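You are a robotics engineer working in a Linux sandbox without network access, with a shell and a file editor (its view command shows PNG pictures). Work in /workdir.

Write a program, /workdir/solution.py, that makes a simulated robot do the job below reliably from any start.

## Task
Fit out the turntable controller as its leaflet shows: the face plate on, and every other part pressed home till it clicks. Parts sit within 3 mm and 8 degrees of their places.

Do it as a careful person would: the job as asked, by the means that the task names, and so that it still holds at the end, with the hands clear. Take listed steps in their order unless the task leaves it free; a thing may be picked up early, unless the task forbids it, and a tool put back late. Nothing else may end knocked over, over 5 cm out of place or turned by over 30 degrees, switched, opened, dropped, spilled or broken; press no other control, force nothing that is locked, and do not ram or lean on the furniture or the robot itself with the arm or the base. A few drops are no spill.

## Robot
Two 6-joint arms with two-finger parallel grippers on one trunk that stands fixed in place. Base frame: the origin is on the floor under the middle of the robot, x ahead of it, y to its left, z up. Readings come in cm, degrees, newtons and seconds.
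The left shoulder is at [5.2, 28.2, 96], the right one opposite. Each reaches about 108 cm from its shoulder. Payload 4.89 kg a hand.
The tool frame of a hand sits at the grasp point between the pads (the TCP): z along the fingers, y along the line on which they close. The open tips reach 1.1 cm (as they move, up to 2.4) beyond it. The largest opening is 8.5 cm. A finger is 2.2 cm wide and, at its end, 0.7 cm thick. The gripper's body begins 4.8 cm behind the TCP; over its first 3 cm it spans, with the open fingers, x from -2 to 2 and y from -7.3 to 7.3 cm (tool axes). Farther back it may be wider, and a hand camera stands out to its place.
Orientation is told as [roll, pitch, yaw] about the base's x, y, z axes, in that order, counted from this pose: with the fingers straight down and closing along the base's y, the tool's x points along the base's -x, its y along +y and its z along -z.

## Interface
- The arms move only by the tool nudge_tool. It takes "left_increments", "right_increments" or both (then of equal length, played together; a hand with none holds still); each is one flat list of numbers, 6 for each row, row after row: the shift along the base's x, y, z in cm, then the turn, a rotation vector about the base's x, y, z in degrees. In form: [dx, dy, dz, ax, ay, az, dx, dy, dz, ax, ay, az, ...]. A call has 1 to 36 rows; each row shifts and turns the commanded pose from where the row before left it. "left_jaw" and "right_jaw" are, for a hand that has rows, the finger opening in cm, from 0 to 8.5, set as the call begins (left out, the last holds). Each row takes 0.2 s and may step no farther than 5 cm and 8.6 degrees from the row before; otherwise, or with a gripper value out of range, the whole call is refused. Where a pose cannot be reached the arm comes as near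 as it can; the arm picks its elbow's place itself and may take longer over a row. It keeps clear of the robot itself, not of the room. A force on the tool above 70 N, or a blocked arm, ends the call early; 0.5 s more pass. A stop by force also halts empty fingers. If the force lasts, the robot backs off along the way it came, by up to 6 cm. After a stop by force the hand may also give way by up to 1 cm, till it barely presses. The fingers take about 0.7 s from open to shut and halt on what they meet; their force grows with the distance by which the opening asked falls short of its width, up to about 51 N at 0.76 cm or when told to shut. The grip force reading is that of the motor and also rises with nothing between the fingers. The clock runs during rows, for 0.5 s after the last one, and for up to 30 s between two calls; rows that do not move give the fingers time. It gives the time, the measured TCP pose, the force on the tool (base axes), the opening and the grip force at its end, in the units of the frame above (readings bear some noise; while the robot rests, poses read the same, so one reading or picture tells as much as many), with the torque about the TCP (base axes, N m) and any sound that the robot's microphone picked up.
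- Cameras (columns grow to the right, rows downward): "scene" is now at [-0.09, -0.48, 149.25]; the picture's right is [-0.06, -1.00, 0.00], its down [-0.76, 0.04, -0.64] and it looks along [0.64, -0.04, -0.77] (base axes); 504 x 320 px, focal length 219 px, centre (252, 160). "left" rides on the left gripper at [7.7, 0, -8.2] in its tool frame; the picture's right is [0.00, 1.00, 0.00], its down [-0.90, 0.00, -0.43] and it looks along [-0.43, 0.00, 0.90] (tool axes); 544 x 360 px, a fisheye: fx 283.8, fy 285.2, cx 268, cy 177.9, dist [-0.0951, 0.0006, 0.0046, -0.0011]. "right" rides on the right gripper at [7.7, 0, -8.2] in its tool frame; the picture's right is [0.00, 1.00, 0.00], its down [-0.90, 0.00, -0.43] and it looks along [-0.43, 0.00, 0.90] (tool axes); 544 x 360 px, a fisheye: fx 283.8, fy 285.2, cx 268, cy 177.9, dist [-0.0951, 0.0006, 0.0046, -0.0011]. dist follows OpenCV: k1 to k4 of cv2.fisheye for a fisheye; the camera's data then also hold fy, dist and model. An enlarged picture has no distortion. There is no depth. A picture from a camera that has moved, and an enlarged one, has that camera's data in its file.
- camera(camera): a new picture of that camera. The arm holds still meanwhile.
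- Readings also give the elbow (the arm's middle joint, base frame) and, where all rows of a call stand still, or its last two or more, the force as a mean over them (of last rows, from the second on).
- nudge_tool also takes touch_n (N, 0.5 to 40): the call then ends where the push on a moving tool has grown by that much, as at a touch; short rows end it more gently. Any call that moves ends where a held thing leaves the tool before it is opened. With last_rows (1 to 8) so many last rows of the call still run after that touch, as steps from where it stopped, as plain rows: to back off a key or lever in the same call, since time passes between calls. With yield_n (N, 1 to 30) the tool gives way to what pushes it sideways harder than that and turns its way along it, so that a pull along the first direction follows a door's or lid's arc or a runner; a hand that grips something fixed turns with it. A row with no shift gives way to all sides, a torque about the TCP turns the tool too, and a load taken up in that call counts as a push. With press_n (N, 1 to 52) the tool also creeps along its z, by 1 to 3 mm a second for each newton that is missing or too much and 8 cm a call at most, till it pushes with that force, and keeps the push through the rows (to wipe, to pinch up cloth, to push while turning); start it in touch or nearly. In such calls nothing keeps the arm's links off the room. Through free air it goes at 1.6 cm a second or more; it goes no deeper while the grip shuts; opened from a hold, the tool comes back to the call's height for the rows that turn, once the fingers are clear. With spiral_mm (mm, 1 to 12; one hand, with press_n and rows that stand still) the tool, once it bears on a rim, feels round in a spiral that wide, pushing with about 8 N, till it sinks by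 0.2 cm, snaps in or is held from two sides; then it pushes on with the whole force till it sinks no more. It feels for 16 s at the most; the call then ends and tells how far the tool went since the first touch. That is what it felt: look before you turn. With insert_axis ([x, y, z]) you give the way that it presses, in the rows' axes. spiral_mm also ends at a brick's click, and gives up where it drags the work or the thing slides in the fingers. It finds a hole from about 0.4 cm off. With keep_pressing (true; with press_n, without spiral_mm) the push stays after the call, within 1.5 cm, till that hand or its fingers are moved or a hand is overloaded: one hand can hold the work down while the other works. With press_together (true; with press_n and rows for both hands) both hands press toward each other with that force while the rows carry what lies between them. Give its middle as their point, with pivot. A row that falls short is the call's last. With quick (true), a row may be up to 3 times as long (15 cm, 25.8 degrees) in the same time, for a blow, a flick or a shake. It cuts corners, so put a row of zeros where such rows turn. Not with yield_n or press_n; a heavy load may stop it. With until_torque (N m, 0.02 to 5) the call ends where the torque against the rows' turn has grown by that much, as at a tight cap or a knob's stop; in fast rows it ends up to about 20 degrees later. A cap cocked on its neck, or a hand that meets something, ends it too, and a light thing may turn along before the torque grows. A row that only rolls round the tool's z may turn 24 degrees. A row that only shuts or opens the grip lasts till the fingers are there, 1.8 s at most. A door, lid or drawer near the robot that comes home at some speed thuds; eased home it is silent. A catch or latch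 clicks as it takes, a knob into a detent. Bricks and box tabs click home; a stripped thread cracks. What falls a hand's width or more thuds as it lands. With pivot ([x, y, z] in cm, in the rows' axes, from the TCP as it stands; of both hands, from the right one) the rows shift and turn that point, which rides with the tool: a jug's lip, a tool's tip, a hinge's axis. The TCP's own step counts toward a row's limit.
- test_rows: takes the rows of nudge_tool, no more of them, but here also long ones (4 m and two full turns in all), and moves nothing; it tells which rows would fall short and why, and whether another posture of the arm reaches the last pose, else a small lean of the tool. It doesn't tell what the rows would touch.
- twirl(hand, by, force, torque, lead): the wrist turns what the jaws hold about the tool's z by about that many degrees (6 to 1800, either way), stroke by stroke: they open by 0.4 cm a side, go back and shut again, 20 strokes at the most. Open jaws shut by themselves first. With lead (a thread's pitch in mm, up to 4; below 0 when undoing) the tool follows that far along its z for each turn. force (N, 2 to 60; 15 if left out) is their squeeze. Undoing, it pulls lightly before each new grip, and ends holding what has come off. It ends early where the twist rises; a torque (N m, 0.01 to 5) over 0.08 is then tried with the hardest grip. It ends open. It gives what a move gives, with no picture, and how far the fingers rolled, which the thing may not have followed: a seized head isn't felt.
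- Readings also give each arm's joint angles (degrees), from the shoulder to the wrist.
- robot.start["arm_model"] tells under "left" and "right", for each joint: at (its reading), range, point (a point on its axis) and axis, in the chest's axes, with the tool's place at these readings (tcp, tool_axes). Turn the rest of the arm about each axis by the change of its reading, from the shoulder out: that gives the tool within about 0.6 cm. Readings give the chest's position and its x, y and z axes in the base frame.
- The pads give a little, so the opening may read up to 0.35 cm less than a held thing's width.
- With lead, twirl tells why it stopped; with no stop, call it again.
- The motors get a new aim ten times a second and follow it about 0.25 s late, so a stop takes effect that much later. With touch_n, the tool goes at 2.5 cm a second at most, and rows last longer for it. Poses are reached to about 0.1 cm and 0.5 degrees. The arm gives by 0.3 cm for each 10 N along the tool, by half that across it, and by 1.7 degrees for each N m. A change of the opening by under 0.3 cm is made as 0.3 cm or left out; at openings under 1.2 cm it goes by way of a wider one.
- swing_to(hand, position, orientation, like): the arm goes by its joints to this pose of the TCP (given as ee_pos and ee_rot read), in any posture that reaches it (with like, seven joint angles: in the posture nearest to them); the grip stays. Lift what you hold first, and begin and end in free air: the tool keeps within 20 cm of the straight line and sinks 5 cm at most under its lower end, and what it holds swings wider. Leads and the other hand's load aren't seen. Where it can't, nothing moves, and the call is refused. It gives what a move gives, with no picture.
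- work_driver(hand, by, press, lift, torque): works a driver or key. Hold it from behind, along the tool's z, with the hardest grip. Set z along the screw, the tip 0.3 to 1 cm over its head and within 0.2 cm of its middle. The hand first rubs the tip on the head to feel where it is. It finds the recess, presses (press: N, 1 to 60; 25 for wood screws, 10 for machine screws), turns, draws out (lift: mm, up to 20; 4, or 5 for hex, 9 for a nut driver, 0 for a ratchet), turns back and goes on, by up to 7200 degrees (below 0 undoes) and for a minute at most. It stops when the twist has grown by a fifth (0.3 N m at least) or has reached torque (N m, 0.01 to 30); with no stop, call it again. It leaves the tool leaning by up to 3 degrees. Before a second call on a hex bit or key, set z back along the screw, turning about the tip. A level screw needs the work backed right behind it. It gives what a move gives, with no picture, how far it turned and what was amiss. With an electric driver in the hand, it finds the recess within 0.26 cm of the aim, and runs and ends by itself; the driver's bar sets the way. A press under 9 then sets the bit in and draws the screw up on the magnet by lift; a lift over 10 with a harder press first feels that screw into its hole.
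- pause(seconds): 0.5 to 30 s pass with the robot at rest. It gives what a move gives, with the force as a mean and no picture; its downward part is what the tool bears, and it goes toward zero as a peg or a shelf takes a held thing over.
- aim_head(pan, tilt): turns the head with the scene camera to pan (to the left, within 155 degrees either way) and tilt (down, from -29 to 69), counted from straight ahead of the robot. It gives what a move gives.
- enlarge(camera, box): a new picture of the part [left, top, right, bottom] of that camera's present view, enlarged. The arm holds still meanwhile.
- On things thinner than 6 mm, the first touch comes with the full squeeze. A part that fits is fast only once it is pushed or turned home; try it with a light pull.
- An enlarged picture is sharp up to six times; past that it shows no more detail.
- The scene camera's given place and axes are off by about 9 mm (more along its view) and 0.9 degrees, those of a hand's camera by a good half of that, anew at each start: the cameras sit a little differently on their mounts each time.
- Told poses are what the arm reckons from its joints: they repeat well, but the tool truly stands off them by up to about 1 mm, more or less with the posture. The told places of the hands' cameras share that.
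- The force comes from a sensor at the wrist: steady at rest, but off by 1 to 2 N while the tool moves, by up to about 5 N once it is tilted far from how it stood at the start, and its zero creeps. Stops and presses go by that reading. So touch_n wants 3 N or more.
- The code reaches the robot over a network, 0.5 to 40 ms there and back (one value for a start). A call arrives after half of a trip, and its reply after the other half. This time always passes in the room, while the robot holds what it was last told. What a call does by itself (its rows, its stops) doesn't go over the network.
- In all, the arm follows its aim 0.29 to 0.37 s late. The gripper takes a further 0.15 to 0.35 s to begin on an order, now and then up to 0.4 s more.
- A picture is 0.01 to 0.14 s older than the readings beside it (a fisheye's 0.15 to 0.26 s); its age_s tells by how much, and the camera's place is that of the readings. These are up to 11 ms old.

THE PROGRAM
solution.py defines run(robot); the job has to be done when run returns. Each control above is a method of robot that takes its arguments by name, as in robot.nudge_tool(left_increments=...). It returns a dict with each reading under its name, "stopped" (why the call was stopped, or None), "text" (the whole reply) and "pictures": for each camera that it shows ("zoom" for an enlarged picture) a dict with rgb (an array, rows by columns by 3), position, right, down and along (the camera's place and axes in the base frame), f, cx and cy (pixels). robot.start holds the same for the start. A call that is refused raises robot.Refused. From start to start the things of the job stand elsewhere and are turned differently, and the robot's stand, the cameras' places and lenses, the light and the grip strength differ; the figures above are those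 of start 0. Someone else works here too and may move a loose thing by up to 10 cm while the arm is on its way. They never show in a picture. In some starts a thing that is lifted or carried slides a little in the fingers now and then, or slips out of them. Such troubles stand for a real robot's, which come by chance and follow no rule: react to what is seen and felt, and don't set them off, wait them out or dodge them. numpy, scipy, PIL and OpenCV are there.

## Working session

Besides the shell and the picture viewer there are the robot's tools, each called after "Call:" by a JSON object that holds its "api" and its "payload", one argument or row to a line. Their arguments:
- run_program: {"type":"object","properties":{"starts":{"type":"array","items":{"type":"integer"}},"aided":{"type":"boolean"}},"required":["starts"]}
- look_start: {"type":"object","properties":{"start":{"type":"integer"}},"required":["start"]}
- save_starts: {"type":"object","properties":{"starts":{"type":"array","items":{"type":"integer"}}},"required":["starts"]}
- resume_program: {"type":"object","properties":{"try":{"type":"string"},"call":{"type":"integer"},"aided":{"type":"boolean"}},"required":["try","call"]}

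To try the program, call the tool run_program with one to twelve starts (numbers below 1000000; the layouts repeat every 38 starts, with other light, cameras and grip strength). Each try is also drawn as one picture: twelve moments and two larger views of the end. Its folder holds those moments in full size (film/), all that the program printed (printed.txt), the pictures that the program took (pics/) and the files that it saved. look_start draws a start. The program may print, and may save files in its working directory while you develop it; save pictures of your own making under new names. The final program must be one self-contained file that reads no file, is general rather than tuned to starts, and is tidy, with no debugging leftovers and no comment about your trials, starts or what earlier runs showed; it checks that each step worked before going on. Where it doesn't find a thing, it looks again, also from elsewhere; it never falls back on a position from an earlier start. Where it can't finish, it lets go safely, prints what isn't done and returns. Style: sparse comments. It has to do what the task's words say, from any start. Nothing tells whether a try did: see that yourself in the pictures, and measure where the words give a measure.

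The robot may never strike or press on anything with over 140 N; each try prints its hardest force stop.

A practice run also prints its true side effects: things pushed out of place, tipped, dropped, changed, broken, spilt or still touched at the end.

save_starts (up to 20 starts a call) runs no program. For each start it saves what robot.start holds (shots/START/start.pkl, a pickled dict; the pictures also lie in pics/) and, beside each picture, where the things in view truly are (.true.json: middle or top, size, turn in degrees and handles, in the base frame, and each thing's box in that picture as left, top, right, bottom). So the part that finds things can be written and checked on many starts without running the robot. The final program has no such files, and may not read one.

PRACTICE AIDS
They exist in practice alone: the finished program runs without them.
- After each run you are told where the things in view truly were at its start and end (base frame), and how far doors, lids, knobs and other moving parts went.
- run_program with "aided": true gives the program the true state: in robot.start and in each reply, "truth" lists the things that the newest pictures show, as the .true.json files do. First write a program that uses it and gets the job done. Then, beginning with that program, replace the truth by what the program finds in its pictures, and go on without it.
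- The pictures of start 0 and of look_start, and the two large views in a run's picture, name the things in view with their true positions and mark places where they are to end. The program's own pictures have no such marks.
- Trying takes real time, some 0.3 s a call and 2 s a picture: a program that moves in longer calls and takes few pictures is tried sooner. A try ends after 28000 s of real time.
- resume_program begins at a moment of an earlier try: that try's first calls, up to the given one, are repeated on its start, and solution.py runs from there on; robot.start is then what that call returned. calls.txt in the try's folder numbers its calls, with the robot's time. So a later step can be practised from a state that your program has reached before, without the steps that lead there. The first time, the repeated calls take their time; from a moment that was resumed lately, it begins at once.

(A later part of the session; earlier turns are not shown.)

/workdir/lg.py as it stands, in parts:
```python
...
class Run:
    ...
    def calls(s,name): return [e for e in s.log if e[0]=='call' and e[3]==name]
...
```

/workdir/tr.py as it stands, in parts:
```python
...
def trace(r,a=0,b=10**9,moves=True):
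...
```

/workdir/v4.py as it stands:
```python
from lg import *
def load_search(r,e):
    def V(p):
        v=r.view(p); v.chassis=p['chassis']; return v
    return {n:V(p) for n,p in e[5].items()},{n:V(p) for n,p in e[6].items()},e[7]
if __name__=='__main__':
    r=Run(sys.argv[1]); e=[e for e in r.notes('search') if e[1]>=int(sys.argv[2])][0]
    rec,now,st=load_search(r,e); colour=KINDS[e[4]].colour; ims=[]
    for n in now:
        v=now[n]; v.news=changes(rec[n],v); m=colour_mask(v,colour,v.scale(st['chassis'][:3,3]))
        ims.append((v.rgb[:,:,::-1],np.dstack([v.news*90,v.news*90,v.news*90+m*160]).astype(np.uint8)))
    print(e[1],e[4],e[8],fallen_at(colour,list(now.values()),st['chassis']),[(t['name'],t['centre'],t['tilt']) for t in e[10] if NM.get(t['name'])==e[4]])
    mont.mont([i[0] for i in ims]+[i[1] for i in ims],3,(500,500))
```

Call:
{"api": "run_program", "payload": {
  "starts": [0,2,3,4,6,7,9,11,12,13,15,17],
  "aided": true
}}

```text
start 0: the program ran to its end; ended at 1576 s after 1077 calls; force stops 0; side effects: none; picture: runs/019_start0/film.png
truly, at the start (base frame, cm): controller chassis middle [71.8, -1.3, 78.0], turned 31.0 degrees; face plate middle [47.0, 1.8, 75.6], turned -45.0 degrees; orange relay middle [60.6, 16.9, 76.0], turned -80.0 degrees; fuse carrier middle [82.5, -22.9, 75.5], turned 15.0 degrees; fuse carrier middle [68.8, -25.3, 75.5], turned -143.0 degrees; short terminal plug middle [58.1, -10.5, 75.5], turned -25.0 degrees; long terminal plug middle [48.0, 15.0, 75.5], turned -125.0 degrees; timer module middle [78.9, -12.7, 75.6], turned -172.0 degrees; round capacitor middle [48.9, 8.6, 76.1], turned -30.0 degrees; fluted knob middle [74.2, -30.0, 75.7], turned -115.0 degrees; fluted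 knob middle [67.5, -20.1, 75.7], turned -134.0 degrees; red lamp lens middle [89.9, -8.2, 75.7], turned -78.0 degrees; purple cloth middle [66.5, 32.8, 75.6], its own corners [[59.0, 42.5, 74.1], [71.1, 37.0, 74.1], [66.6, 22.7, 74.1], [63.5, 23.4, 74.1]], 26% lying open; blue work board middle [67.2, -5.0, 74.4], turned -45.0 degrees; controller leaflet middle [99.9, 7.0, 87.3], turned -39.0 degrees
truly, at the end (base frame, cm): controller chassis middle [72.0, -1.3, 78.0], turned 31.0 degrees; face plate middle [47.1, 1.8, 75.6], turned -45.0 degrees; orange relay middle [63.3, -1.2, 79.8], turned 31.0 degrees; fuse carrier middle [71.5, 3.8, 79.0], turned 30.0 degrees; fuse carrier middle [75.4, 6.2, 78.9], turned -148.0 degrees; short terminal plug middle [65.5, -4.8, 78.9], turned 33.0 degrees; long terminal plug middle [70.0, -2.1, 78.9], turned -148.0 degrees; timer module middle [66.7, -1.7, 80.3], turned -133.0 degrees; round capacitor middle [67.4, 1.3, 79.7], turned 38.0 degrees; fluted knob middle [74.3, -30.0, 75.7], turned -115.0 degrees; fluted knob middle [67.5, -20.1, 75.7], turned -134.0 degrees; red lamp lens middle [90.0, -8.2, 75.7], turned -78.0 degrees
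truly, parts that move: door lever turns from 0 (shut) to 40 (open) degrees: -0 at the start, -0 to -0 on the way, -0 at the end
harness ['drop']
Stopped: the timer could not be fitted
Not fitted: timer, face plate, knob, knob, lens
calls 1077 t 1576.5 cpu 94

start 2: the program ran to its end; ended at 831 s after 568 calls; force stops 0; side effects: none; picture: runs/019_start2/film.png
truly, at the start (base frame, cm): controller chassis middle [65.1, 0.0, 78.0], turned -45.0 degrees; face plate middle [42.8, 15.8, 75.6], turned -42.0 degrees; orange relay middle [54.8, 28.3, 76.0], turned -18.0 degrees; fuse carrier middle [72.0, -27.1, 75.5], turned -36.0 degrees; fuse carrier middle [84.7, -15.6, 75.5], turned 74.0 degrees; short terminal plug middle [68.5, 10.0, 75.5], turned 52.0 degrees; long terminal plug middle [55.9, 12.1, 75.5], turned -65.0 degrees; timer module middle [89.6, -6.3, 75.6], turned 128.0 degrees; round capacitor middle [50.3, 24.7, 76.1], turned -149.0 degrees; fluted knob middle [93.8, -11.7, 75.7], turned 82.0 degrees; fluted knob middle [68.0, -16.0, 75.7], turned -75.0 degrees; red lamp lens middle [60.5, -16.2, 75.7], turned 19.0 degrees; purple cloth middle [62.9, 36.4, 75.6], its own corners [[55.4, 46.1, 74.1], [67.6, 40.6, 74.1], [63.1, 26.2, 74.1], [59.9, 26.9, 74.1]], 26% lying open; controller leaflet middle [95.5, 12.7, 87.3], turned -51.0 degrees; blue work board middle [63.6, -1.4, 74.4], turned -45.0 degrees
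truly, at the end (base frame, cm): controller chassis middle [65.1, 0.0, 78.0], turned -45.0 degrees; face plate middle [42.8, 15.8, 75.6], turned -41.0 degrees; orange relay middle [63.0, 8.4, 79.8], turned -45.0 degrees; fuse carrier middle [72.0, -27.1, 75.5], turned -36.0 degrees; fuse carrier middle [59.8, -0.7, 78.3], turned 94.0 degrees; short terminal plug middle [68.5, 10.0, 75.5], turned 52.0 degrees; long terminal plug middle [55.9, 12.1, 75.5], turned -65.0 degrees; timer module middle [89.6, -6.3, 75.6], turned 128.0 degrees; round capacitor middle [66.4, 5.1, 79.7], turned -118.0 degrees; fluted knob middle [93.8, -11.7, 75.7], turned 82.0 degrees; fluted knob middle [68.0, -16.0, 75.7], turned -75.0 degrees; red lamp lens middle [60.5, -16.2, 75.7], turned 19.0 degrees; door lever middle [60.9, 90.7, 102.1], turned to -0.0 degrees (shut 0.0, open 40.0)
truly, parts that move: door lever turns from 0 (shut) to 40 (open) degrees: -0 at the start, -0 to -0 on the way, -0 at the end
harness ['drop']
Stopped: the fuse carrier could not be fitted
Not fitted: fuse carrier, fuse carrier, short plug, long plug, timer, face plate, knob, knob, lens
calls 568 t 831.1 cpu 71

start 3: the program ran to its end; ended at 1819 s after 1208 calls; force stops 0; side effects: none; picture: runs/019_start3/film.png
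truly, at the start (base frame, cm): controller chassis middle [75.2, 5.2, 78.0], turned -44.0 degrees; face plate middle [53.6, 10.3, 75.6], turned -44.0 degrees; orange relay middle [53.4, 18.9, 76.0], turned 112.0 degrees; fuse carrier middle [72.9, -15.7, 75.5], turned 137.0 degrees; fuse carrier middle [92.4, -7.7, 75.5], turned -63.0 degrees; short terminal plug middle [61.1, 22.0, 75.5], turned 95.0 degrees; long terminal plug middle [62.0, 31.2, 75.5], turned -152.0 degrees; timer module middle [83.9, -7.7, 75.6], turned 135.0 degrees; round capacitor middle [74.5, 22.7, 76.1], turned -87.0 degrees; fluted knob middle [86.9, -11.4, 75.7], turned -139.0 degrees; fluted knob middle [76.7, -18.6, 75.7], turned 97.0 degrees; red lamp lens middle [99.1, -0.9, 75.7], turned 43.0 degrees; purple cloth middle [70.0, 43.4, 75.6], its own corners [[62.5, 53.1, 74.1], [74.6, 47.6, 74.1], [70.2, 33.3, 74.1], [67.0, 34.0, 74.1]], 26% lying open; blue work board middle [73.8, 3.7, 74.4], turned -44.0 degrees; controller leaflet middle [99.9, 22.8, 87.3], turned -59.0 degrees
truly, at the end (base frame, cm): controller chassis middle [75.3, 5.2, 78.0], turned -44.0 degrees; face plate middle [72.0, 1.9, 79.0], turned -45.0 degrees; orange relay middle [73.2, 13.6, 79.8], turned 137.0 degrees; fuse carrier middle [83.4, 3.7, 78.9], turned 136.0 degrees; fuse carrier middle [80.1, 6.9, 78.9], turned 137.0 degrees; short terminal plug middle [70.3, 10.6, 78.9], turned 135.0 degrees; long terminal plug middle [74.0, 7.0, 78.9], turned -44.0 degrees; timer module middle [79.1, 2.0, 79.2], turned 136.0 degrees; round capacitor middle [76.6, 10.3, 79.6], turned -65.0 degrees; fluted knob middle [67.6, 6.2, 80.7], turned -117.0 degrees; fluted knob middle [71.8, 2.2, 80.7], turned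 -154.0 degrees; red lamp lens middle [76.5, -2.4, 80.6], turned 40.0 degrees
harness ['drop']
All parts are fitted.
calls 1208 t 1819.4 cpu 85

start 4: the program ran to its end; ended at 1768 s after 1210 calls; force stops 0; side effects: none; picture: runs/019_start4/film.png
truly, at the start (base frame, cm): controller chassis middle [65.4, -0.8, 78.0], turned -45.0 degrees; face plate middle [43.8, 4.4, 75.6], turned -45.0 degrees; orange relay middle [54.8, 25.3, 76.0], turned -172.0 degrees; fuse carrier middle [83.5, -14.1, 75.5], turned -59.0 degrees; fuse carrier middle [71.9, -17.8, 75.5], turned -54.0 degrees; short terminal plug middle [50.7, 23.9, 75.5], turned -38.0 degrees; long terminal plug middle [52.7, 17.0, 75.5], turned 1.0 degrees; timer module middle [94.8, -12.8, 75.6], turned 138.0 degrees; round capacitor middle [42.4, 14.3, 76.1], turned -24.0 degrees; fluted knob middle [62.0, -19.0, 75.7], turned 158.0 degrees; fluted knob middle [71.8, -25.5, 75.7], turned 11.0 degrees; red lamp lens middle [86.5, -3.9, 75.7], turned 85.0 degrees; purple cloth middle [62.9, 36.4, 75.6], its own corners [[55.4, 46.1, 74.1], [67.6, 40.6, 74.1], [63.1, 26.2, 74.1], [59.9, 26.9, 74.1]], 26% lying open; blue work board middle [64.0, -2.2, 74.4], turned -45.0 degrees
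truly, at the end (base frame, cm): controller chassis middle [65.4, -0.7, 78.0], turned -44.0 degrees; face plate middle [62.2, -4.0, 79.0], turned -44.0 degrees; orange relay middle [63.4, 7.8, 79.8], turned 136.0 degrees; fuse carrier middle [73.5, -2.2, 78.9], turned 135.0 degrees; fuse carrier middle [70.3, 1.0, 78.9], turned -44.0 degrees; short terminal plug middle [60.5, 4.7, 78.9], turned -44.0 degrees; long terminal plug middle [64.2, 1.1, 78.9], turned -44.0 degrees; timer module middle [69.3, -3.9, 79.2], turned 136.0 degrees; round capacitor middle [66.8, 4.5, 79.7], turned -66.0 degrees; fluted knob middle [57.8, 0.4, 80.7], turned 168.0 degrees; fluted knob middle [61.9, -3.7, 80.7], turned -4.0 degrees; red lamp lens middle [66.6, -8.3, 80.6], turned 100.0 degrees
harness ['drop']
All parts are fitted.
calls 1210 t 1768.5 cpu 89

start 6: the program ran to its end; ended at 1110 s after 737 calls; force stops 0; side effects: none; picture: runs/019_start6/film.png
truly, at the start (base frame, cm): controller chassis middle [76.5, -6.6, 78.0], turned -131.0 degrees; face plate middle [55.3, -1.0, 75.6], turned 133.0 degrees; orange relay middle [65.4, 5.1, 76.0], turned 67.0 degrees; fuse carrier middle [96.1, -7.7, 75.5], turned -137.0 degrees; fuse carrier middle [92.9, -16.5, 75.5], turned 140.0 degrees; short terminal plug middle [66.0, 10.6, 75.5], turned -119.0 degrees; long terminal plug middle [52.8, 12.5, 75.5], turned -133.0 degrees; timer module middle [92.7, -0.3, 75.3], turned 106.0 degrees; round capacitor middle [65.0, -1.9, 76.1], turned 18.0 degrees; fluted knob middle [85.3, -23.2, 75.7], turned 76.0 degrees; fluted knob middle [80.8, -28.0, 75.7], turned 161.0 degrees; red lamp lens middle [82.9, -34.2, 75.7], turned -160.0 degrees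; purple cloth middle [73.5, 32.8, 75.6], its own corners [[66.0, 42.5, 74.1], [78.2, 37.0, 74.1], [73.7, 22.7, 74.1], [70.5, 23.4, 74.1]], 26% lying open; blue work board middle [74.2, -5.0, 74.4], turned -45.0 degrees
truly, at the end (base frame, cm): controller chassis middle [76.5, -6.6, 78.0], turned -131.0 degrees; face plate middle [73.0, -3.7, 79.0], turned -131.0 degrees; orange relay middle [84.8, -4.0, 79.8], turned -132.0 degrees; fuse carrier middle [78.6, -11.3, 78.9], turned 48.0 degrees; fuse carrier middle [75.6, -14.8, 78.9], turned 49.0 degrees; short terminal plug middle [81.7, -1.3, 78.9], turned -131.0 degrees; long terminal plug middle [78.3, -5.2, 78.9], turned -130.0 degrees; timer module middle [73.6, -10.7, 79.3], turned 49.0 degrees; round capacitor middle [81.7, -7.7, 79.7], turned 121.0 degrees; fluted knob middle [77.1, 1.1, 80.7], turned 95.0 degrees; fluted knob middle [73.3, -3.3, 80.7], turned 173.0 degrees; red lamp lens middle [69.0, -8.3, 80.6], turned -144.0 degrees
harness []
All parts are fitted.
calls 737 t 1110.3 cpu 40

start 7: the program ran to its end; ended at 581 s after 431 calls; force stops 0; side effects: none; picture: runs/019_start7/film.png
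truly, at the start (base frame, cm): controller chassis middle [67.8, -3.3, 78.0], turned -46.0 degrees; face plate middle [46.3, 2.3, 75.6], turned -46.0 degrees; orange relay middle [63.9, 11.8, 76.0], turned 125.0 degrees; fuse carrier middle [94.2, -16.5, 75.5], turned 145.0 degrees; fuse carrier middle [81.0, -27.4, 75.5], turned 110.0 degrees; short terminal plug middle [50.6, 8.7, 75.5], turned 130.0 degrees; long terminal plug middle [56.2, 22.3, 75.5], turned -17.0 degrees; timer module middle [69.9, -28.8, 75.6], turned 142.0 degrees; round capacitor middle [58.8, 16.6, 76.1], turned -94.0 degrees; fluted knob middle [75.5, -32.6, 75.7], turned -71.0 degrees; fluted knob middle [90.9, -9.8, 75.7], turned 3.0 degrees; red lamp lens middle [87.7, -2.6, 74.8], turned -108.0 degrees; purple cloth middle [66.5, 32.8, 75.6], its own corners [[59.0, 42.5, 74.1], [71.1, 37.0, 74.1], [66.6, 22.7, 74.1], [63.5, 23.4, 74.1]], 26% lying open; controller leaflet middle [94.4, 10.4, 87.3], turned -48.0 degrees; blue work board middle [66.3, -4.6, 74.4], turned -46.0 degrees
truly, at the end (base frame, cm): controller chassis middle [67.8, -3.3, 78.0], turned -46.0 degrees; face plate middle [46.3, 2.3, 75.6], turned -46.0 degrees; orange relay middle [43.0, 9.9, 77.0], turned 126.0 degrees; fuse carrier middle [94.2, -16.5, 75.5], turned 145.0 degrees; fuse carrier middle [81.0, -27.4, 75.5], turned 110.0 degrees; short terminal plug middle [50.6, 8.7, 75.5], turned 130.0 degrees; long terminal plug middle [56.2, 22.3, 75.5], turned -17.0 degrees; timer module middle [69.9, -28.8, 75.6], turned 142.0 degrees; round capacitor middle [58.8, 16.6, 76.1], turned -94.0 degrees; fluted knob middle [75.5, -32.6, 75.7], turned -71.0 degrees; fluted knob middle [90.9, -9.8, 75.7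], turned 3.0 degrees; red lamp lens middle [87.7, -2.6, 74.8], turned -108.0 degrees; door lever middle [64.4, 87.2, 102.1], turned to -0.0 degrees (shut 0.0, open 40.0)
truly, parts that move: door lever turns from 0 (shut) to 40 (open) degrees: -0 at the start, -0 to -0 on the way, -0 at the end
harness []
Stopped: the relay could not be fitted
Not fitted: relay, capacitor, fuse carrier, fuse carrier, short plug, long plug, timer, face plate, knob, knob, lens
calls 431 t 581.2 cpu 24

start 9: the program ran to its end; ended at 1166 s after 734 calls; force stops 0; side effects: none; picture: runs/019_start9/film.png
truly, at the start (base frame, cm): controller chassis middle [76.2, 2.5, 78.0], turned -44.0 degrees; face plate middle [54.6, 7.6, 75.6], turned -44.0 degrees; orange relay middle [54.5, 16.8, 76.0], turned 73.0 degrees; fuse carrier middle [87.9, -17.9, 75.5], turned 44.0 degrees; fuse carrier middle [83.9, -10.5, 75.5], turned -153.0 degrees; short terminal plug middle [62.0, 27.1, 75.5], turned -143.0 degrees; long terminal plug middle [68.0, 17.1, 75.5], turned 174.0 degrees; timer module middle [84.9, -23.7, 75.6], turned -34.0 degrees; round capacitor middle [72.0, 24.0, 76.1], turned -57.0 degrees; fluted knob middle [94.5, -14.5, 75.7], turned -121.0 degrees; fluted knob middle [76.5, -17.5, 75.7], turned -41.0 degrees; red lamp lens middle [98.1, 1.7, 74.8], turned 109.0 degrees; purple cloth middle [73.5, 39.9, 75.6], its own corners [[66.0, 49.6, 74.1], [78.2, 44.1, 74.1], [73.7, 29.8, 74.1], [70.5, 30.4, 74.1]], 26% lying open; blue work board middle [74.8, 1.1, 74.4], turned -44.0 degrees
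truly, at the end (base frame, cm): controller chassis middle [76.3, 2.5, 78.0], turned -45.0 degrees; face plate middle [73.1, -0.8, 79.0], turned -44.0 degrees; orange relay middle [74.2, 10.9, 79.8], turned 136.0 degrees; fuse carrier middle [81.0, 4.2, 79.0], turned -45.0 degrees; fuse carrier middle [84.3, 1.0, 79.0], turned 135.0 degrees; short terminal plug middle [71.3, 7.9, 78.9], turned 136.0 degrees; long terminal plug middle [75.0, 4.3, 78.9], turned 135.0 degrees; timer module middle [80.2, -0.7, 79.2], turned -44.0 degrees; round capacitor middle [77.7, 7.6, 79.6], turned 7.0 degrees; fluted knob middle [68.7, 3.5, 80.7], turned -103.0 degrees; fluted knob middle [72.8, -0.5, 80.7], turned -24.0 degrees; red lamp lens middle [77.5, -5.1, 80.6], turned 115.0 degrees
harness []
All parts are fitted.
calls 734 t 1165.7 cpu 42

start 11: the program ran to its end; ended at 994 s after 682 calls; force stops 0; side effects: none; picture: runs/019_start11/film.png
truly, at the start (base frame, cm): controller chassis middle [72.8, -7.8, 78.0], turned -45.0 degrees; face plate middle [51.2, -2.6, 75.6], turned -45.0 degrees; orange relay middle [56.3, 12.7, 76.0], turned -62.0 degrees; fuse carrier middle [77.5, -31.6, 75.5], turned -54.0 degrees; short terminal plug middle [65.5, 13.3, 75.5], turned 49.0 degrees; long terminal plug middle [57.1, 5.3, 75.5], turned -30.0 degrees; timer module middle [67.3, -24.2, 75.6], turned 118.0 degrees; round capacitor middle [66.2, 4.9, 76.1], turned 18.0 degrees; fluted knob middle [87.8, -30.8, 75.7], turned -175.0 degrees; fluted knob middle [69.4, -30.1, 75.1], turned -39.0 degrees; red lamp lens middle [93.3, -7.8, 74.8], turned -80.0 degrees; purple cloth middle [70.0, 29.3, 75.6], its own corners [[62.5, 39.0, 74.1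], [74.6, 33.5, 74.1], [70.2, 19.2, 74.1], [67.0, 19.8, 74.1]], 26% lying open; blue work board middle [71.4, -9.2, 74.4], turned -45.0 degrees; controller leaflet middle [97.0, 7.8, 87.3], turned -42.0 degrees
truly, at the end (base frame, cm): controller chassis middle [72.8, -7.8, 78.0], turned -45.0 degrees; face plate middle [69.5, -11.0, 79.0], turned -45.0 degrees; orange relay middle [70.8, 0.8, 79.8], turned 134.0 degrees; fuse carrier middle [77.6, -6.0, 78.9], turned 135.0 degrees; fuse carrier middle [80.9, -9.2, 78.9], turned -46.0 degrees; short terminal plug middle [67.9, -2.3, 78.9], turned 135.0 degrees; long terminal plug middle [71.5, -5.9, 78.9], turned -44.0 degrees; timer module middle [76.7, -11.0, 79.2], turned 135.0 degrees; round capacitor middle [74.2, -2.6, 79.7], turned -96.0 degrees; fluted knob middle [69.3, -10.7, 80.7], turned -157.0 degrees; fluted knob middle [65.2, -6.7, 80.7], turned -33.0 degrees; red lamp lens middle [74.0, -15.4, 80.6], turned -80.0 degrees
harness []
All parts are fitted.
calls 682 t 993.8 cpu 43

start 12: the program ran to its end; ended at 880 s after 610 calls; force stops 0; side effects: none; picture: runs/019_start12/film.png
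truly, at the start (base frame, cm): controller chassis middle [73.6, -10.1, 78.0], turned -45.0 degrees; face plate middle [52.0, -5.0, 75.6], turned -45.0 degrees; orange relay middle [54.1, 0.0, 76.0], turned -52.0 degrees; fuse carrier middle [86.3, -34.8, 75.5], turned -17.0 degrees; fuse carrier middle [104.9, -21.6, 75.0], turned -45.0 degrees; short terminal plug middle [60.0, 4.8, 75.5], turned 22.0 degrees; long terminal plug middle [59.4, 9.6, 75.5], turned 84.0 degrees; timer module middle [70.4, -28.3, 75.6], turned 166.0 degrees; round capacitor middle [76.0, 3.3, 76.1], turned -174.0 degrees; fluted knob middle [94.5, -15.8, 75.7], turned 114.0 degrees; fluted knob middle [97.0, -24.1, 75.7], turned 20.0 degrees; red lamp lens middle [82.5, -38.4, 75.7], turned 63.0 degrees; purple cloth middle [73.5, 25.7, 75.6], its own corners [[66.0, 35.5, 74.1], [78.2, 30.0, 74.1], [73.7, 15.6, 74.1], [70.5, 16.3, 74.1]], 26% lying open; blue work board middle [72.2, -11.6, 74.4], turned -45.0 degrees; controller leaflet middle [101.8, 4.7, 87.3], turned -38.0 degrees
truly, at the end (base frame, cm): controller chassis middle [73.7, -10.1, 78.0], turned -45.0 degrees; face plate middle [70.5, -13.4, 79.0], turned -45.0 degrees; orange relay middle [71.6, -1.7, 79.9], turned -45.0 degrees; fuse carrier middle [78.5, -8.4, 78.9], turned 136.0 degrees; fuse carrier middle [81.8, -11.6, 78.9], turned -45.0 degrees; short terminal plug middle [68.7, -4.6, 78.9], turned -44.0 degrees; long terminal plug middle [72.4, -8.3, 78.9], turned 137.0 degrees; timer module middle [77.5, -13.3, 79.2], turned 136.0 degrees; round capacitor middle [75.0, -5.0, 79.7], turned 80.0 degrees; fluted knob middle [66.1, -9.0, 80.7], turned 131.0 degrees; fluted knob middle [70.2, -13.1, 80.7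], turned 35.0 degrees; red lamp lens middle [74.9, -17.7, 80.6], turned 71.0 degrees
harness []
All parts are fitted.
calls 610 t 880.4 cpu 33

start 13: the program ran to its end; ended at 1152 s after 769 calls; force stops 0; side effects: none; picture: runs/019_start13/film.png
truly, at the start (base frame, cm): controller chassis middle [78.8, -2.1, 78.0], turned -142.0 degrees; face plate middle [56.9, -2.2, 75.6], turned -44.0 degrees; orange relay middle [62.1, 0.6, 76.0], turned -8.0 degrees; fuse carrier middle [86.2, -27.7, 75.5], turned 27.0 degrees; fuse carrier middle [85.5, -38.7, 74.6], turned 136.0 degrees; short terminal plug middle [62.9, 11.7, 75.5], turned 50.0 degrees; long terminal plug middle [67.4, -12.0, 75.5], turned -38.0 degrees; timer module middle [92.1, -33.0, 75.6], turned -103.0 degrees; round capacitor middle [68.5, 7.2, 76.1], turned 72.0 degrees; fluted knob middle [85.7, -22.0, 75.7], turned 90.0 degrees; fluted knob middle [98.7, -10.1, 75.7], turned -60.0 degrees; red lamp lens middle [95.2, -1.6, 74.8], turned 162.0 degrees; purple cloth middle [77.1, 29.3, 75.6], its own corners [[69.6, 39.0, 74.1], [81.7, 33.5, 74.1], [77.2, 19.2, 74.1], [74.1, 19.8, 74.1]], 26% lying open
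truly, at the end (base frame, cm): controller chassis middle [78.9, -2.1, 78.0], turned -142.0 degrees; face plate middle [76.1, 1.6, 79.0], turned -142.0 degrees; orange relay middle [87.5, -1.1, 79.8], turned -142.0 degrees; fuse carrier middle [80.0, -7.0, 78.9], turned 38.0 degrees; fuse carrier middle [76.3, -9.9, 78.9], turned -142.0 degrees; short terminal plug middle [84.9, 2.2, 78.9], turned 38.0 degrees; long terminal plug middle [80.8, -1.0, 78.9], turned 39.0 degrees; timer module middle [75.2, -5.5, 79.2], turned -142.0 degrees; round capacitor middle [83.7, -4.2, 79.7], turned -91.0 degrees; fluted knob middle [76.3, 1.8, 80.7], turned 108.0 degrees; fluted knob middle [80.9, 5.4, 80.7], turned -40.0 degrees; red lamp lens middle [71.1, -2.2, 80.6], turned -56.0 degrees
harness []
All parts are fitted.
calls 769 t 1152.5 cpu 42

start 15: the program ran to its end; ended at 943 s after 649 calls; force stops 0; side effects: none; picture: runs/019_start15/film.png
truly, at the start (base frame, cm): controller chassis middle [77.1, -2.6, 78.0], turned -77.0 degrees; face plate middle [53.6, 8.4, 75.6], turned 148.0 degrees; orange relay middle [66.8, 21.8, 76.0], turned -173.0 degrees; fuse carrier middle [103.0, -11.3, 75.5], turned -52.0 degrees; fuse carrier middle [82.6, -23.1, 75.5], turned 35.0 degrees; short terminal plug middle [66.3, 12.0, 75.5], turned 55.0 degrees; long terminal plug middle [58.2, 12.8, 76.1], turned -44.0 degrees; timer module middle [82.8, -32.2, 75.6], turned -89.0 degrees; round capacitor middle [60.9, 16.5, 76.1], turned -120.0 degrees; fluted knob middle [94.6, -18.4, 75.7], turned -94.0 degrees; fluted knob middle [90.5, -15.6, 75.7], turned -148.0 degrees; red lamp lens middle [74.6, -19.9, 75.7], turned -148.0 degrees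; purple cloth middle [73.5, 32.8, 75.6], its own corners [[66.0, 42.5, 74.1], [78.2, 37.0, 74.1], [73.7, 22.7, 74.1], [70.5, 23.4, 74.1]], 26% lying open; blue work board middle [74.7, -4.6, 74.4], turned -44.0 degrees
truly, at the end (base frame, cm): controller chassis middle [77.2, -2.5, 78.0], turned -77.0 degrees; face plate middle [72.7, -3.5, 79.0], turned -78.0 degrees; orange relay middle [80.0, 5.8, 79.8], turned 103.0 degrees; fuse carrier middle [83.2, -8.2, 78.9], turned -78.0 degrees; fuse carrier middle [82.2, -3.7, 78.9], turned 101.0 degrees; short terminal plug middle [76.0, 4.8, 78.9], turned 103.0 degrees; long terminal plug middle [77.1, -0.3, 78.9], turned -77.0 degrees; timer module middle [78.6, -7.3, 79.2], turned 103.0 degrees; round capacitor middle [81.1, 1.0, 79.7], turned 174.0 degrees; fluted knob middle [71.4, 2.5, 80.7], turned -73.0 degrees; fluted knob middle [72.6, -3.2, 80.7], turned -134.0 degrees; red lamp lens middle [74.1, -9.6, 80.6], turned -138.0 degrees
harness []
All parts are fitted.
calls 649 t 942.9 cpu 37

start 17: the program ran to its end; ended at 1121 s after 734 calls; force stops 0; side effects: none; picture: runs/019_start17/film.png
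truly, at the start (base frame, cm): controller chassis middle [65.1, 0.0, 78.0], turned -45.0 degrees; face plate middle [49.9, -0.6, 75.6], turned -43.0 degrees; orange relay middle [48.2, 9.0, 76.0], turned -146.0 degrees; fuse carrier middle [74.6, -27.6, 75.5], turned 161.0 degrees; fuse carrier middle [88.4, -2.5, 74.6], turned -55.0 degrees; short terminal plug middle [38.7, 10.9, 75.5], turned 47.0 degrees; long terminal plug middle [60.3, 22.2, 75.5], turned -141.0 degrees; timer module middle [94.3, -8.8, 75.1], turned 126.0 degrees; round capacitor middle [49.9, 20.1, 76.1], turned -52.0 degrees; fluted knob middle [77.6, 2.5, 75.7], turned 64.0 degrees; fluted knob middle [66.2, -22.1, 75.7], turned 132.0 degrees; red lamp lens middle [84.9, -17.6, 75.7], turned 162.0 degrees; purple cloth middle [62.9, 36.4, 75.6], its own corners [[55.4, 46.1, 74.1], [67.6, 40.6, 74.1], [63.1, 26.2, 74.1], [59.9, 26.9, 74.1]], 26% lying open; controller leaflet middle [94.3, 11.1, 87.3], turned -48.0 degrees; blue work board middle [63.6, -1.4, 74.4], turned -45.0 degrees
truly, at the end (base frame, cm): controller chassis middle [65.1, 0.0, 78.0], turned -45.0 degrees; face plate middle [61.9, -3.2, 79.0], turned -45.0 degrees; orange relay middle [63.2, 8.5, 79.8], turned 135.0 degrees; fuse carrier middle [73.2, -1.5, 78.9], turned 134.0 degrees; fuse carrier middle [69.9, 1.7, 79.0], turned 135.0 degrees; short terminal plug middle [60.1, 5.6, 79.0], turned 135.0 degrees; long terminal plug middle [63.8, 1.9, 78.9], turned 135.0 degrees; timer module middle [68.9, -3.2, 79.3], turned 134.0 degrees; round capacitor middle [66.5, 5.1, 79.7], turned -110.0 degrees; fluted knob middle [61.6, -3.0, 80.7], turned 54.0 degrees; fluted knob middle [57.5, 1.1, 80.7], turned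 143.0 degrees; red lamp lens middle [66.2, -7.6, 80.6], turned -178.0 degrees; door lever middle [60.9, 90.7, 102.1], turned to -0.0 degrees (shut 0.0, open 40.0)
truly, parts that move: door lever turns from 0 (shut) to 40 (open) degrees: -0 at the start, -0 to -0 on the way, -0 at the end
harness []
All parts are fitted.
calls 734 t 1120.6 cpu 53
```

```bash
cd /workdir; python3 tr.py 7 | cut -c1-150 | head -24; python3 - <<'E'
from tr import *
r=Run('7'); e=r.calls('line_up')[0]; trace(r,e[6],e[1])
E
```

```text
18 calib [ 0.03 -0.04 -0.3  -0.14 -0.08  0.14] 0.018
36 MAP 22 []
45 51 inspect orange [63.9 11.9 75.4] True
66 calib [ 0.47 -0.06  0.16 -0.19 -0.12 -0.16] 0.010
68 PLAN relay at [62.2 10.5 75.8] tilt 90 ('left', 'lean 0/0', 'w 4.2', 'gape 5.9', 'board 90', array([40.6,  8.8, 76.1])) cpu 1.4
85 92 inspect orange [42.5  9.8 75.8] True
85 92 recover None
93 PLAN relay at [41.9  9.  78.3] tilt 127 ('left', 'lean 37/0', 'w 2.8', 'gape 4.5', 'board 90', array([40.6,  8.8, 76.1])) cpu 0.4
110 117 inspect orange [42.4  9.8 75.8] True
110 117 recover None
119 PLAN relay at [41.4  9.2 78.1] tilt 121 ('left', 'lean 31/0', 'w 2.8', 'gape 4.5', 'board 90', array([40.6,  8.8, 76.1])) cpu 0.8
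136 143 inspect orange [42.4  9.9 75.8] True
136 143 recover None
145 PLAN relay at [41.3  9.3 78.1] tilt 120 ('left', 'lean 31/0', 'w 2.8', 'gape 4.5', 'board 90', array([40.6,  8.8, 76.1])) cpu 0.8
162 169 inspect orange [42.4  9.8 75.8] True
162 169 recover None
171 PLAN relay at [41.4  9.2 78.1] tilt 121 ('left', 'lean 32/0', 'w 2.8', 'gape 4.5', 'board 90', array([40.6,  8.8, 76.1])) cpu 0.8
188 195 inspect orange [42.4  9.8 75.8] True
188 195 recover None
197 PLAN relay at [41.4  9.2 78.1] tilt 121 ('left', 'lean 31/0', 'w 2.8', 'gape 4.5', 'board 90', array([40.6,  8.8, 76.1])) cpu 0.8
214 221 inspect orange [42.4  9.9 75.8] True
214 221 recover None
223 PLAN relay at [41.8  8.9 78.1] tilt 122 ('left', 'lean 32/0', 'w 2.8', 'gape 4.5', 'board 90', array([40.6,  8.8, 76.1])) cpu 0.7
240 247 inspect orange [42.4  9.8 75.8] TrueTraceback (most recent call last):
  File "<stdin>", line 2, in <module>
IndexError: list index out of range
```

```bash
cd /workdir && python3 tr.py 2 | cut -c1-150 | grep -A14 "DROP fuse" | head -24; echo; python3 tr.py 0 | cut -c1-150 | grep -A22 "DROP timer"; python3 v5.py 'runs/019_*' | awk '!(seen[$1 $3 $4 $8 $9 $10]++)' | grep -E "BAD|^[0-9]+ [0-9]+$"
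```

```text
346 NOTE DROP fuse carrier
342 346 insert Slipped()
368 SEARCH fuse carrier True
348 368 recover None
368 PLAN fuse carrier at [60.9 -0.6 78.4] tilt 92 None cpu 0.2
386 SEARCH fuse carrier True
368 386 recover None
386 PLAN fuse carrier at [60.9 -0.6 78.4] tilt 92 None cpu 0.3
404 SEARCH fuse carrier True
386 404 recover None
404 PLAN fuse carrier at [60.9 -0.6 78.4] tilt 91 None cpu 0.3
422 SEARCH fuse carrier True
404 422 recover None
422 PLAN fuse carrier at [60.9 -0.6 78.4] tilt 91 None cpu 0.2
440 SEARCH fuse carrier True

851 NOTE DROP timer
847 851 insert Slipped()
871 SEARCH timer True
853 871 recover None
871 PLAN timer at [67.9 -1.6 79.4] tilt 56 None cpu 0.7
890 SEARCH timer True
871 890 recover None
890 PLAN timer at [67.9 -1.5 79.4] tilt 55 None cpu 0.7
908 SEARCH timer True
890 908 recover None
908 PLAN timer at [67.9 -1.6 79.4] tilt 56 None cpu 0.8
926 SEARCH timer True
908 926 recover None
926 PLAN timer at [67.9 -1.6 79.4] tilt 56 None cpu 0.6
945 SEARCH timer True
926 945 recover None
945 PLAN timer at [67.9 -1.5 79.4] tilt 56 None cpu 0.9
964 SEARCH timer True
945 964 recover None
964 PLAN timer at [67.9 -1.6 79.4] tilt 56 None cpu 0.8
983 SEARCH timer True
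964 983 recover None
983 PLAN timer at [67.9 -1.6 79.4] tilt 56 None cpu 0.8
019_start3 464 fuse carrier 3 off 0.11 tilt 106/64 sc 0.15 lead 0.00 5s BAD ([82.0, 2.2, 78.6], 64)
54 55
```

```bash
cd /workdir; ls; wc -l src/*.py
```

```text
bench_parts.py
build.py
core.py
dev.py
ds.py
ed.py
g.pkl
g2.pkl
g3.pkl
g4.pkl
lg.py
lib0.py
mix.py
mont.py
odd.py
pics
runs
shots
simplan.py
solution.py
src
src_v1
src_v2
start0
t1.py
t2.py
t3.py
t4.py
t5.py
t6.py
t7.py
tab.py
tr.py
u1.py
u2.py
u3.py
u4.py
u5.py
u6.py
v1.py
v2.py
v3.py
v4.py
v5.py
v6.py
v7.py
v8.py
x_data.py
x_drop.py
x_job.py
x_log.py
x_look.py
x_mix.py
x_off.py
x_probe.py
x_run.py
    68 src/a_head.py
   119 src/b_shape.py
   137 src/c_view.py
    97 src/d_models.py
    74 src/e_arm.py
    89 src/f_room.py
    82 src/g_colour.py
   132 src/h_pose.py
   229 src/i_find.py
   110 src/j_hand.py
   359 src/k_bench.py
   259 src/l_plan.py
   352 src/m_work.py
  2107 total
```

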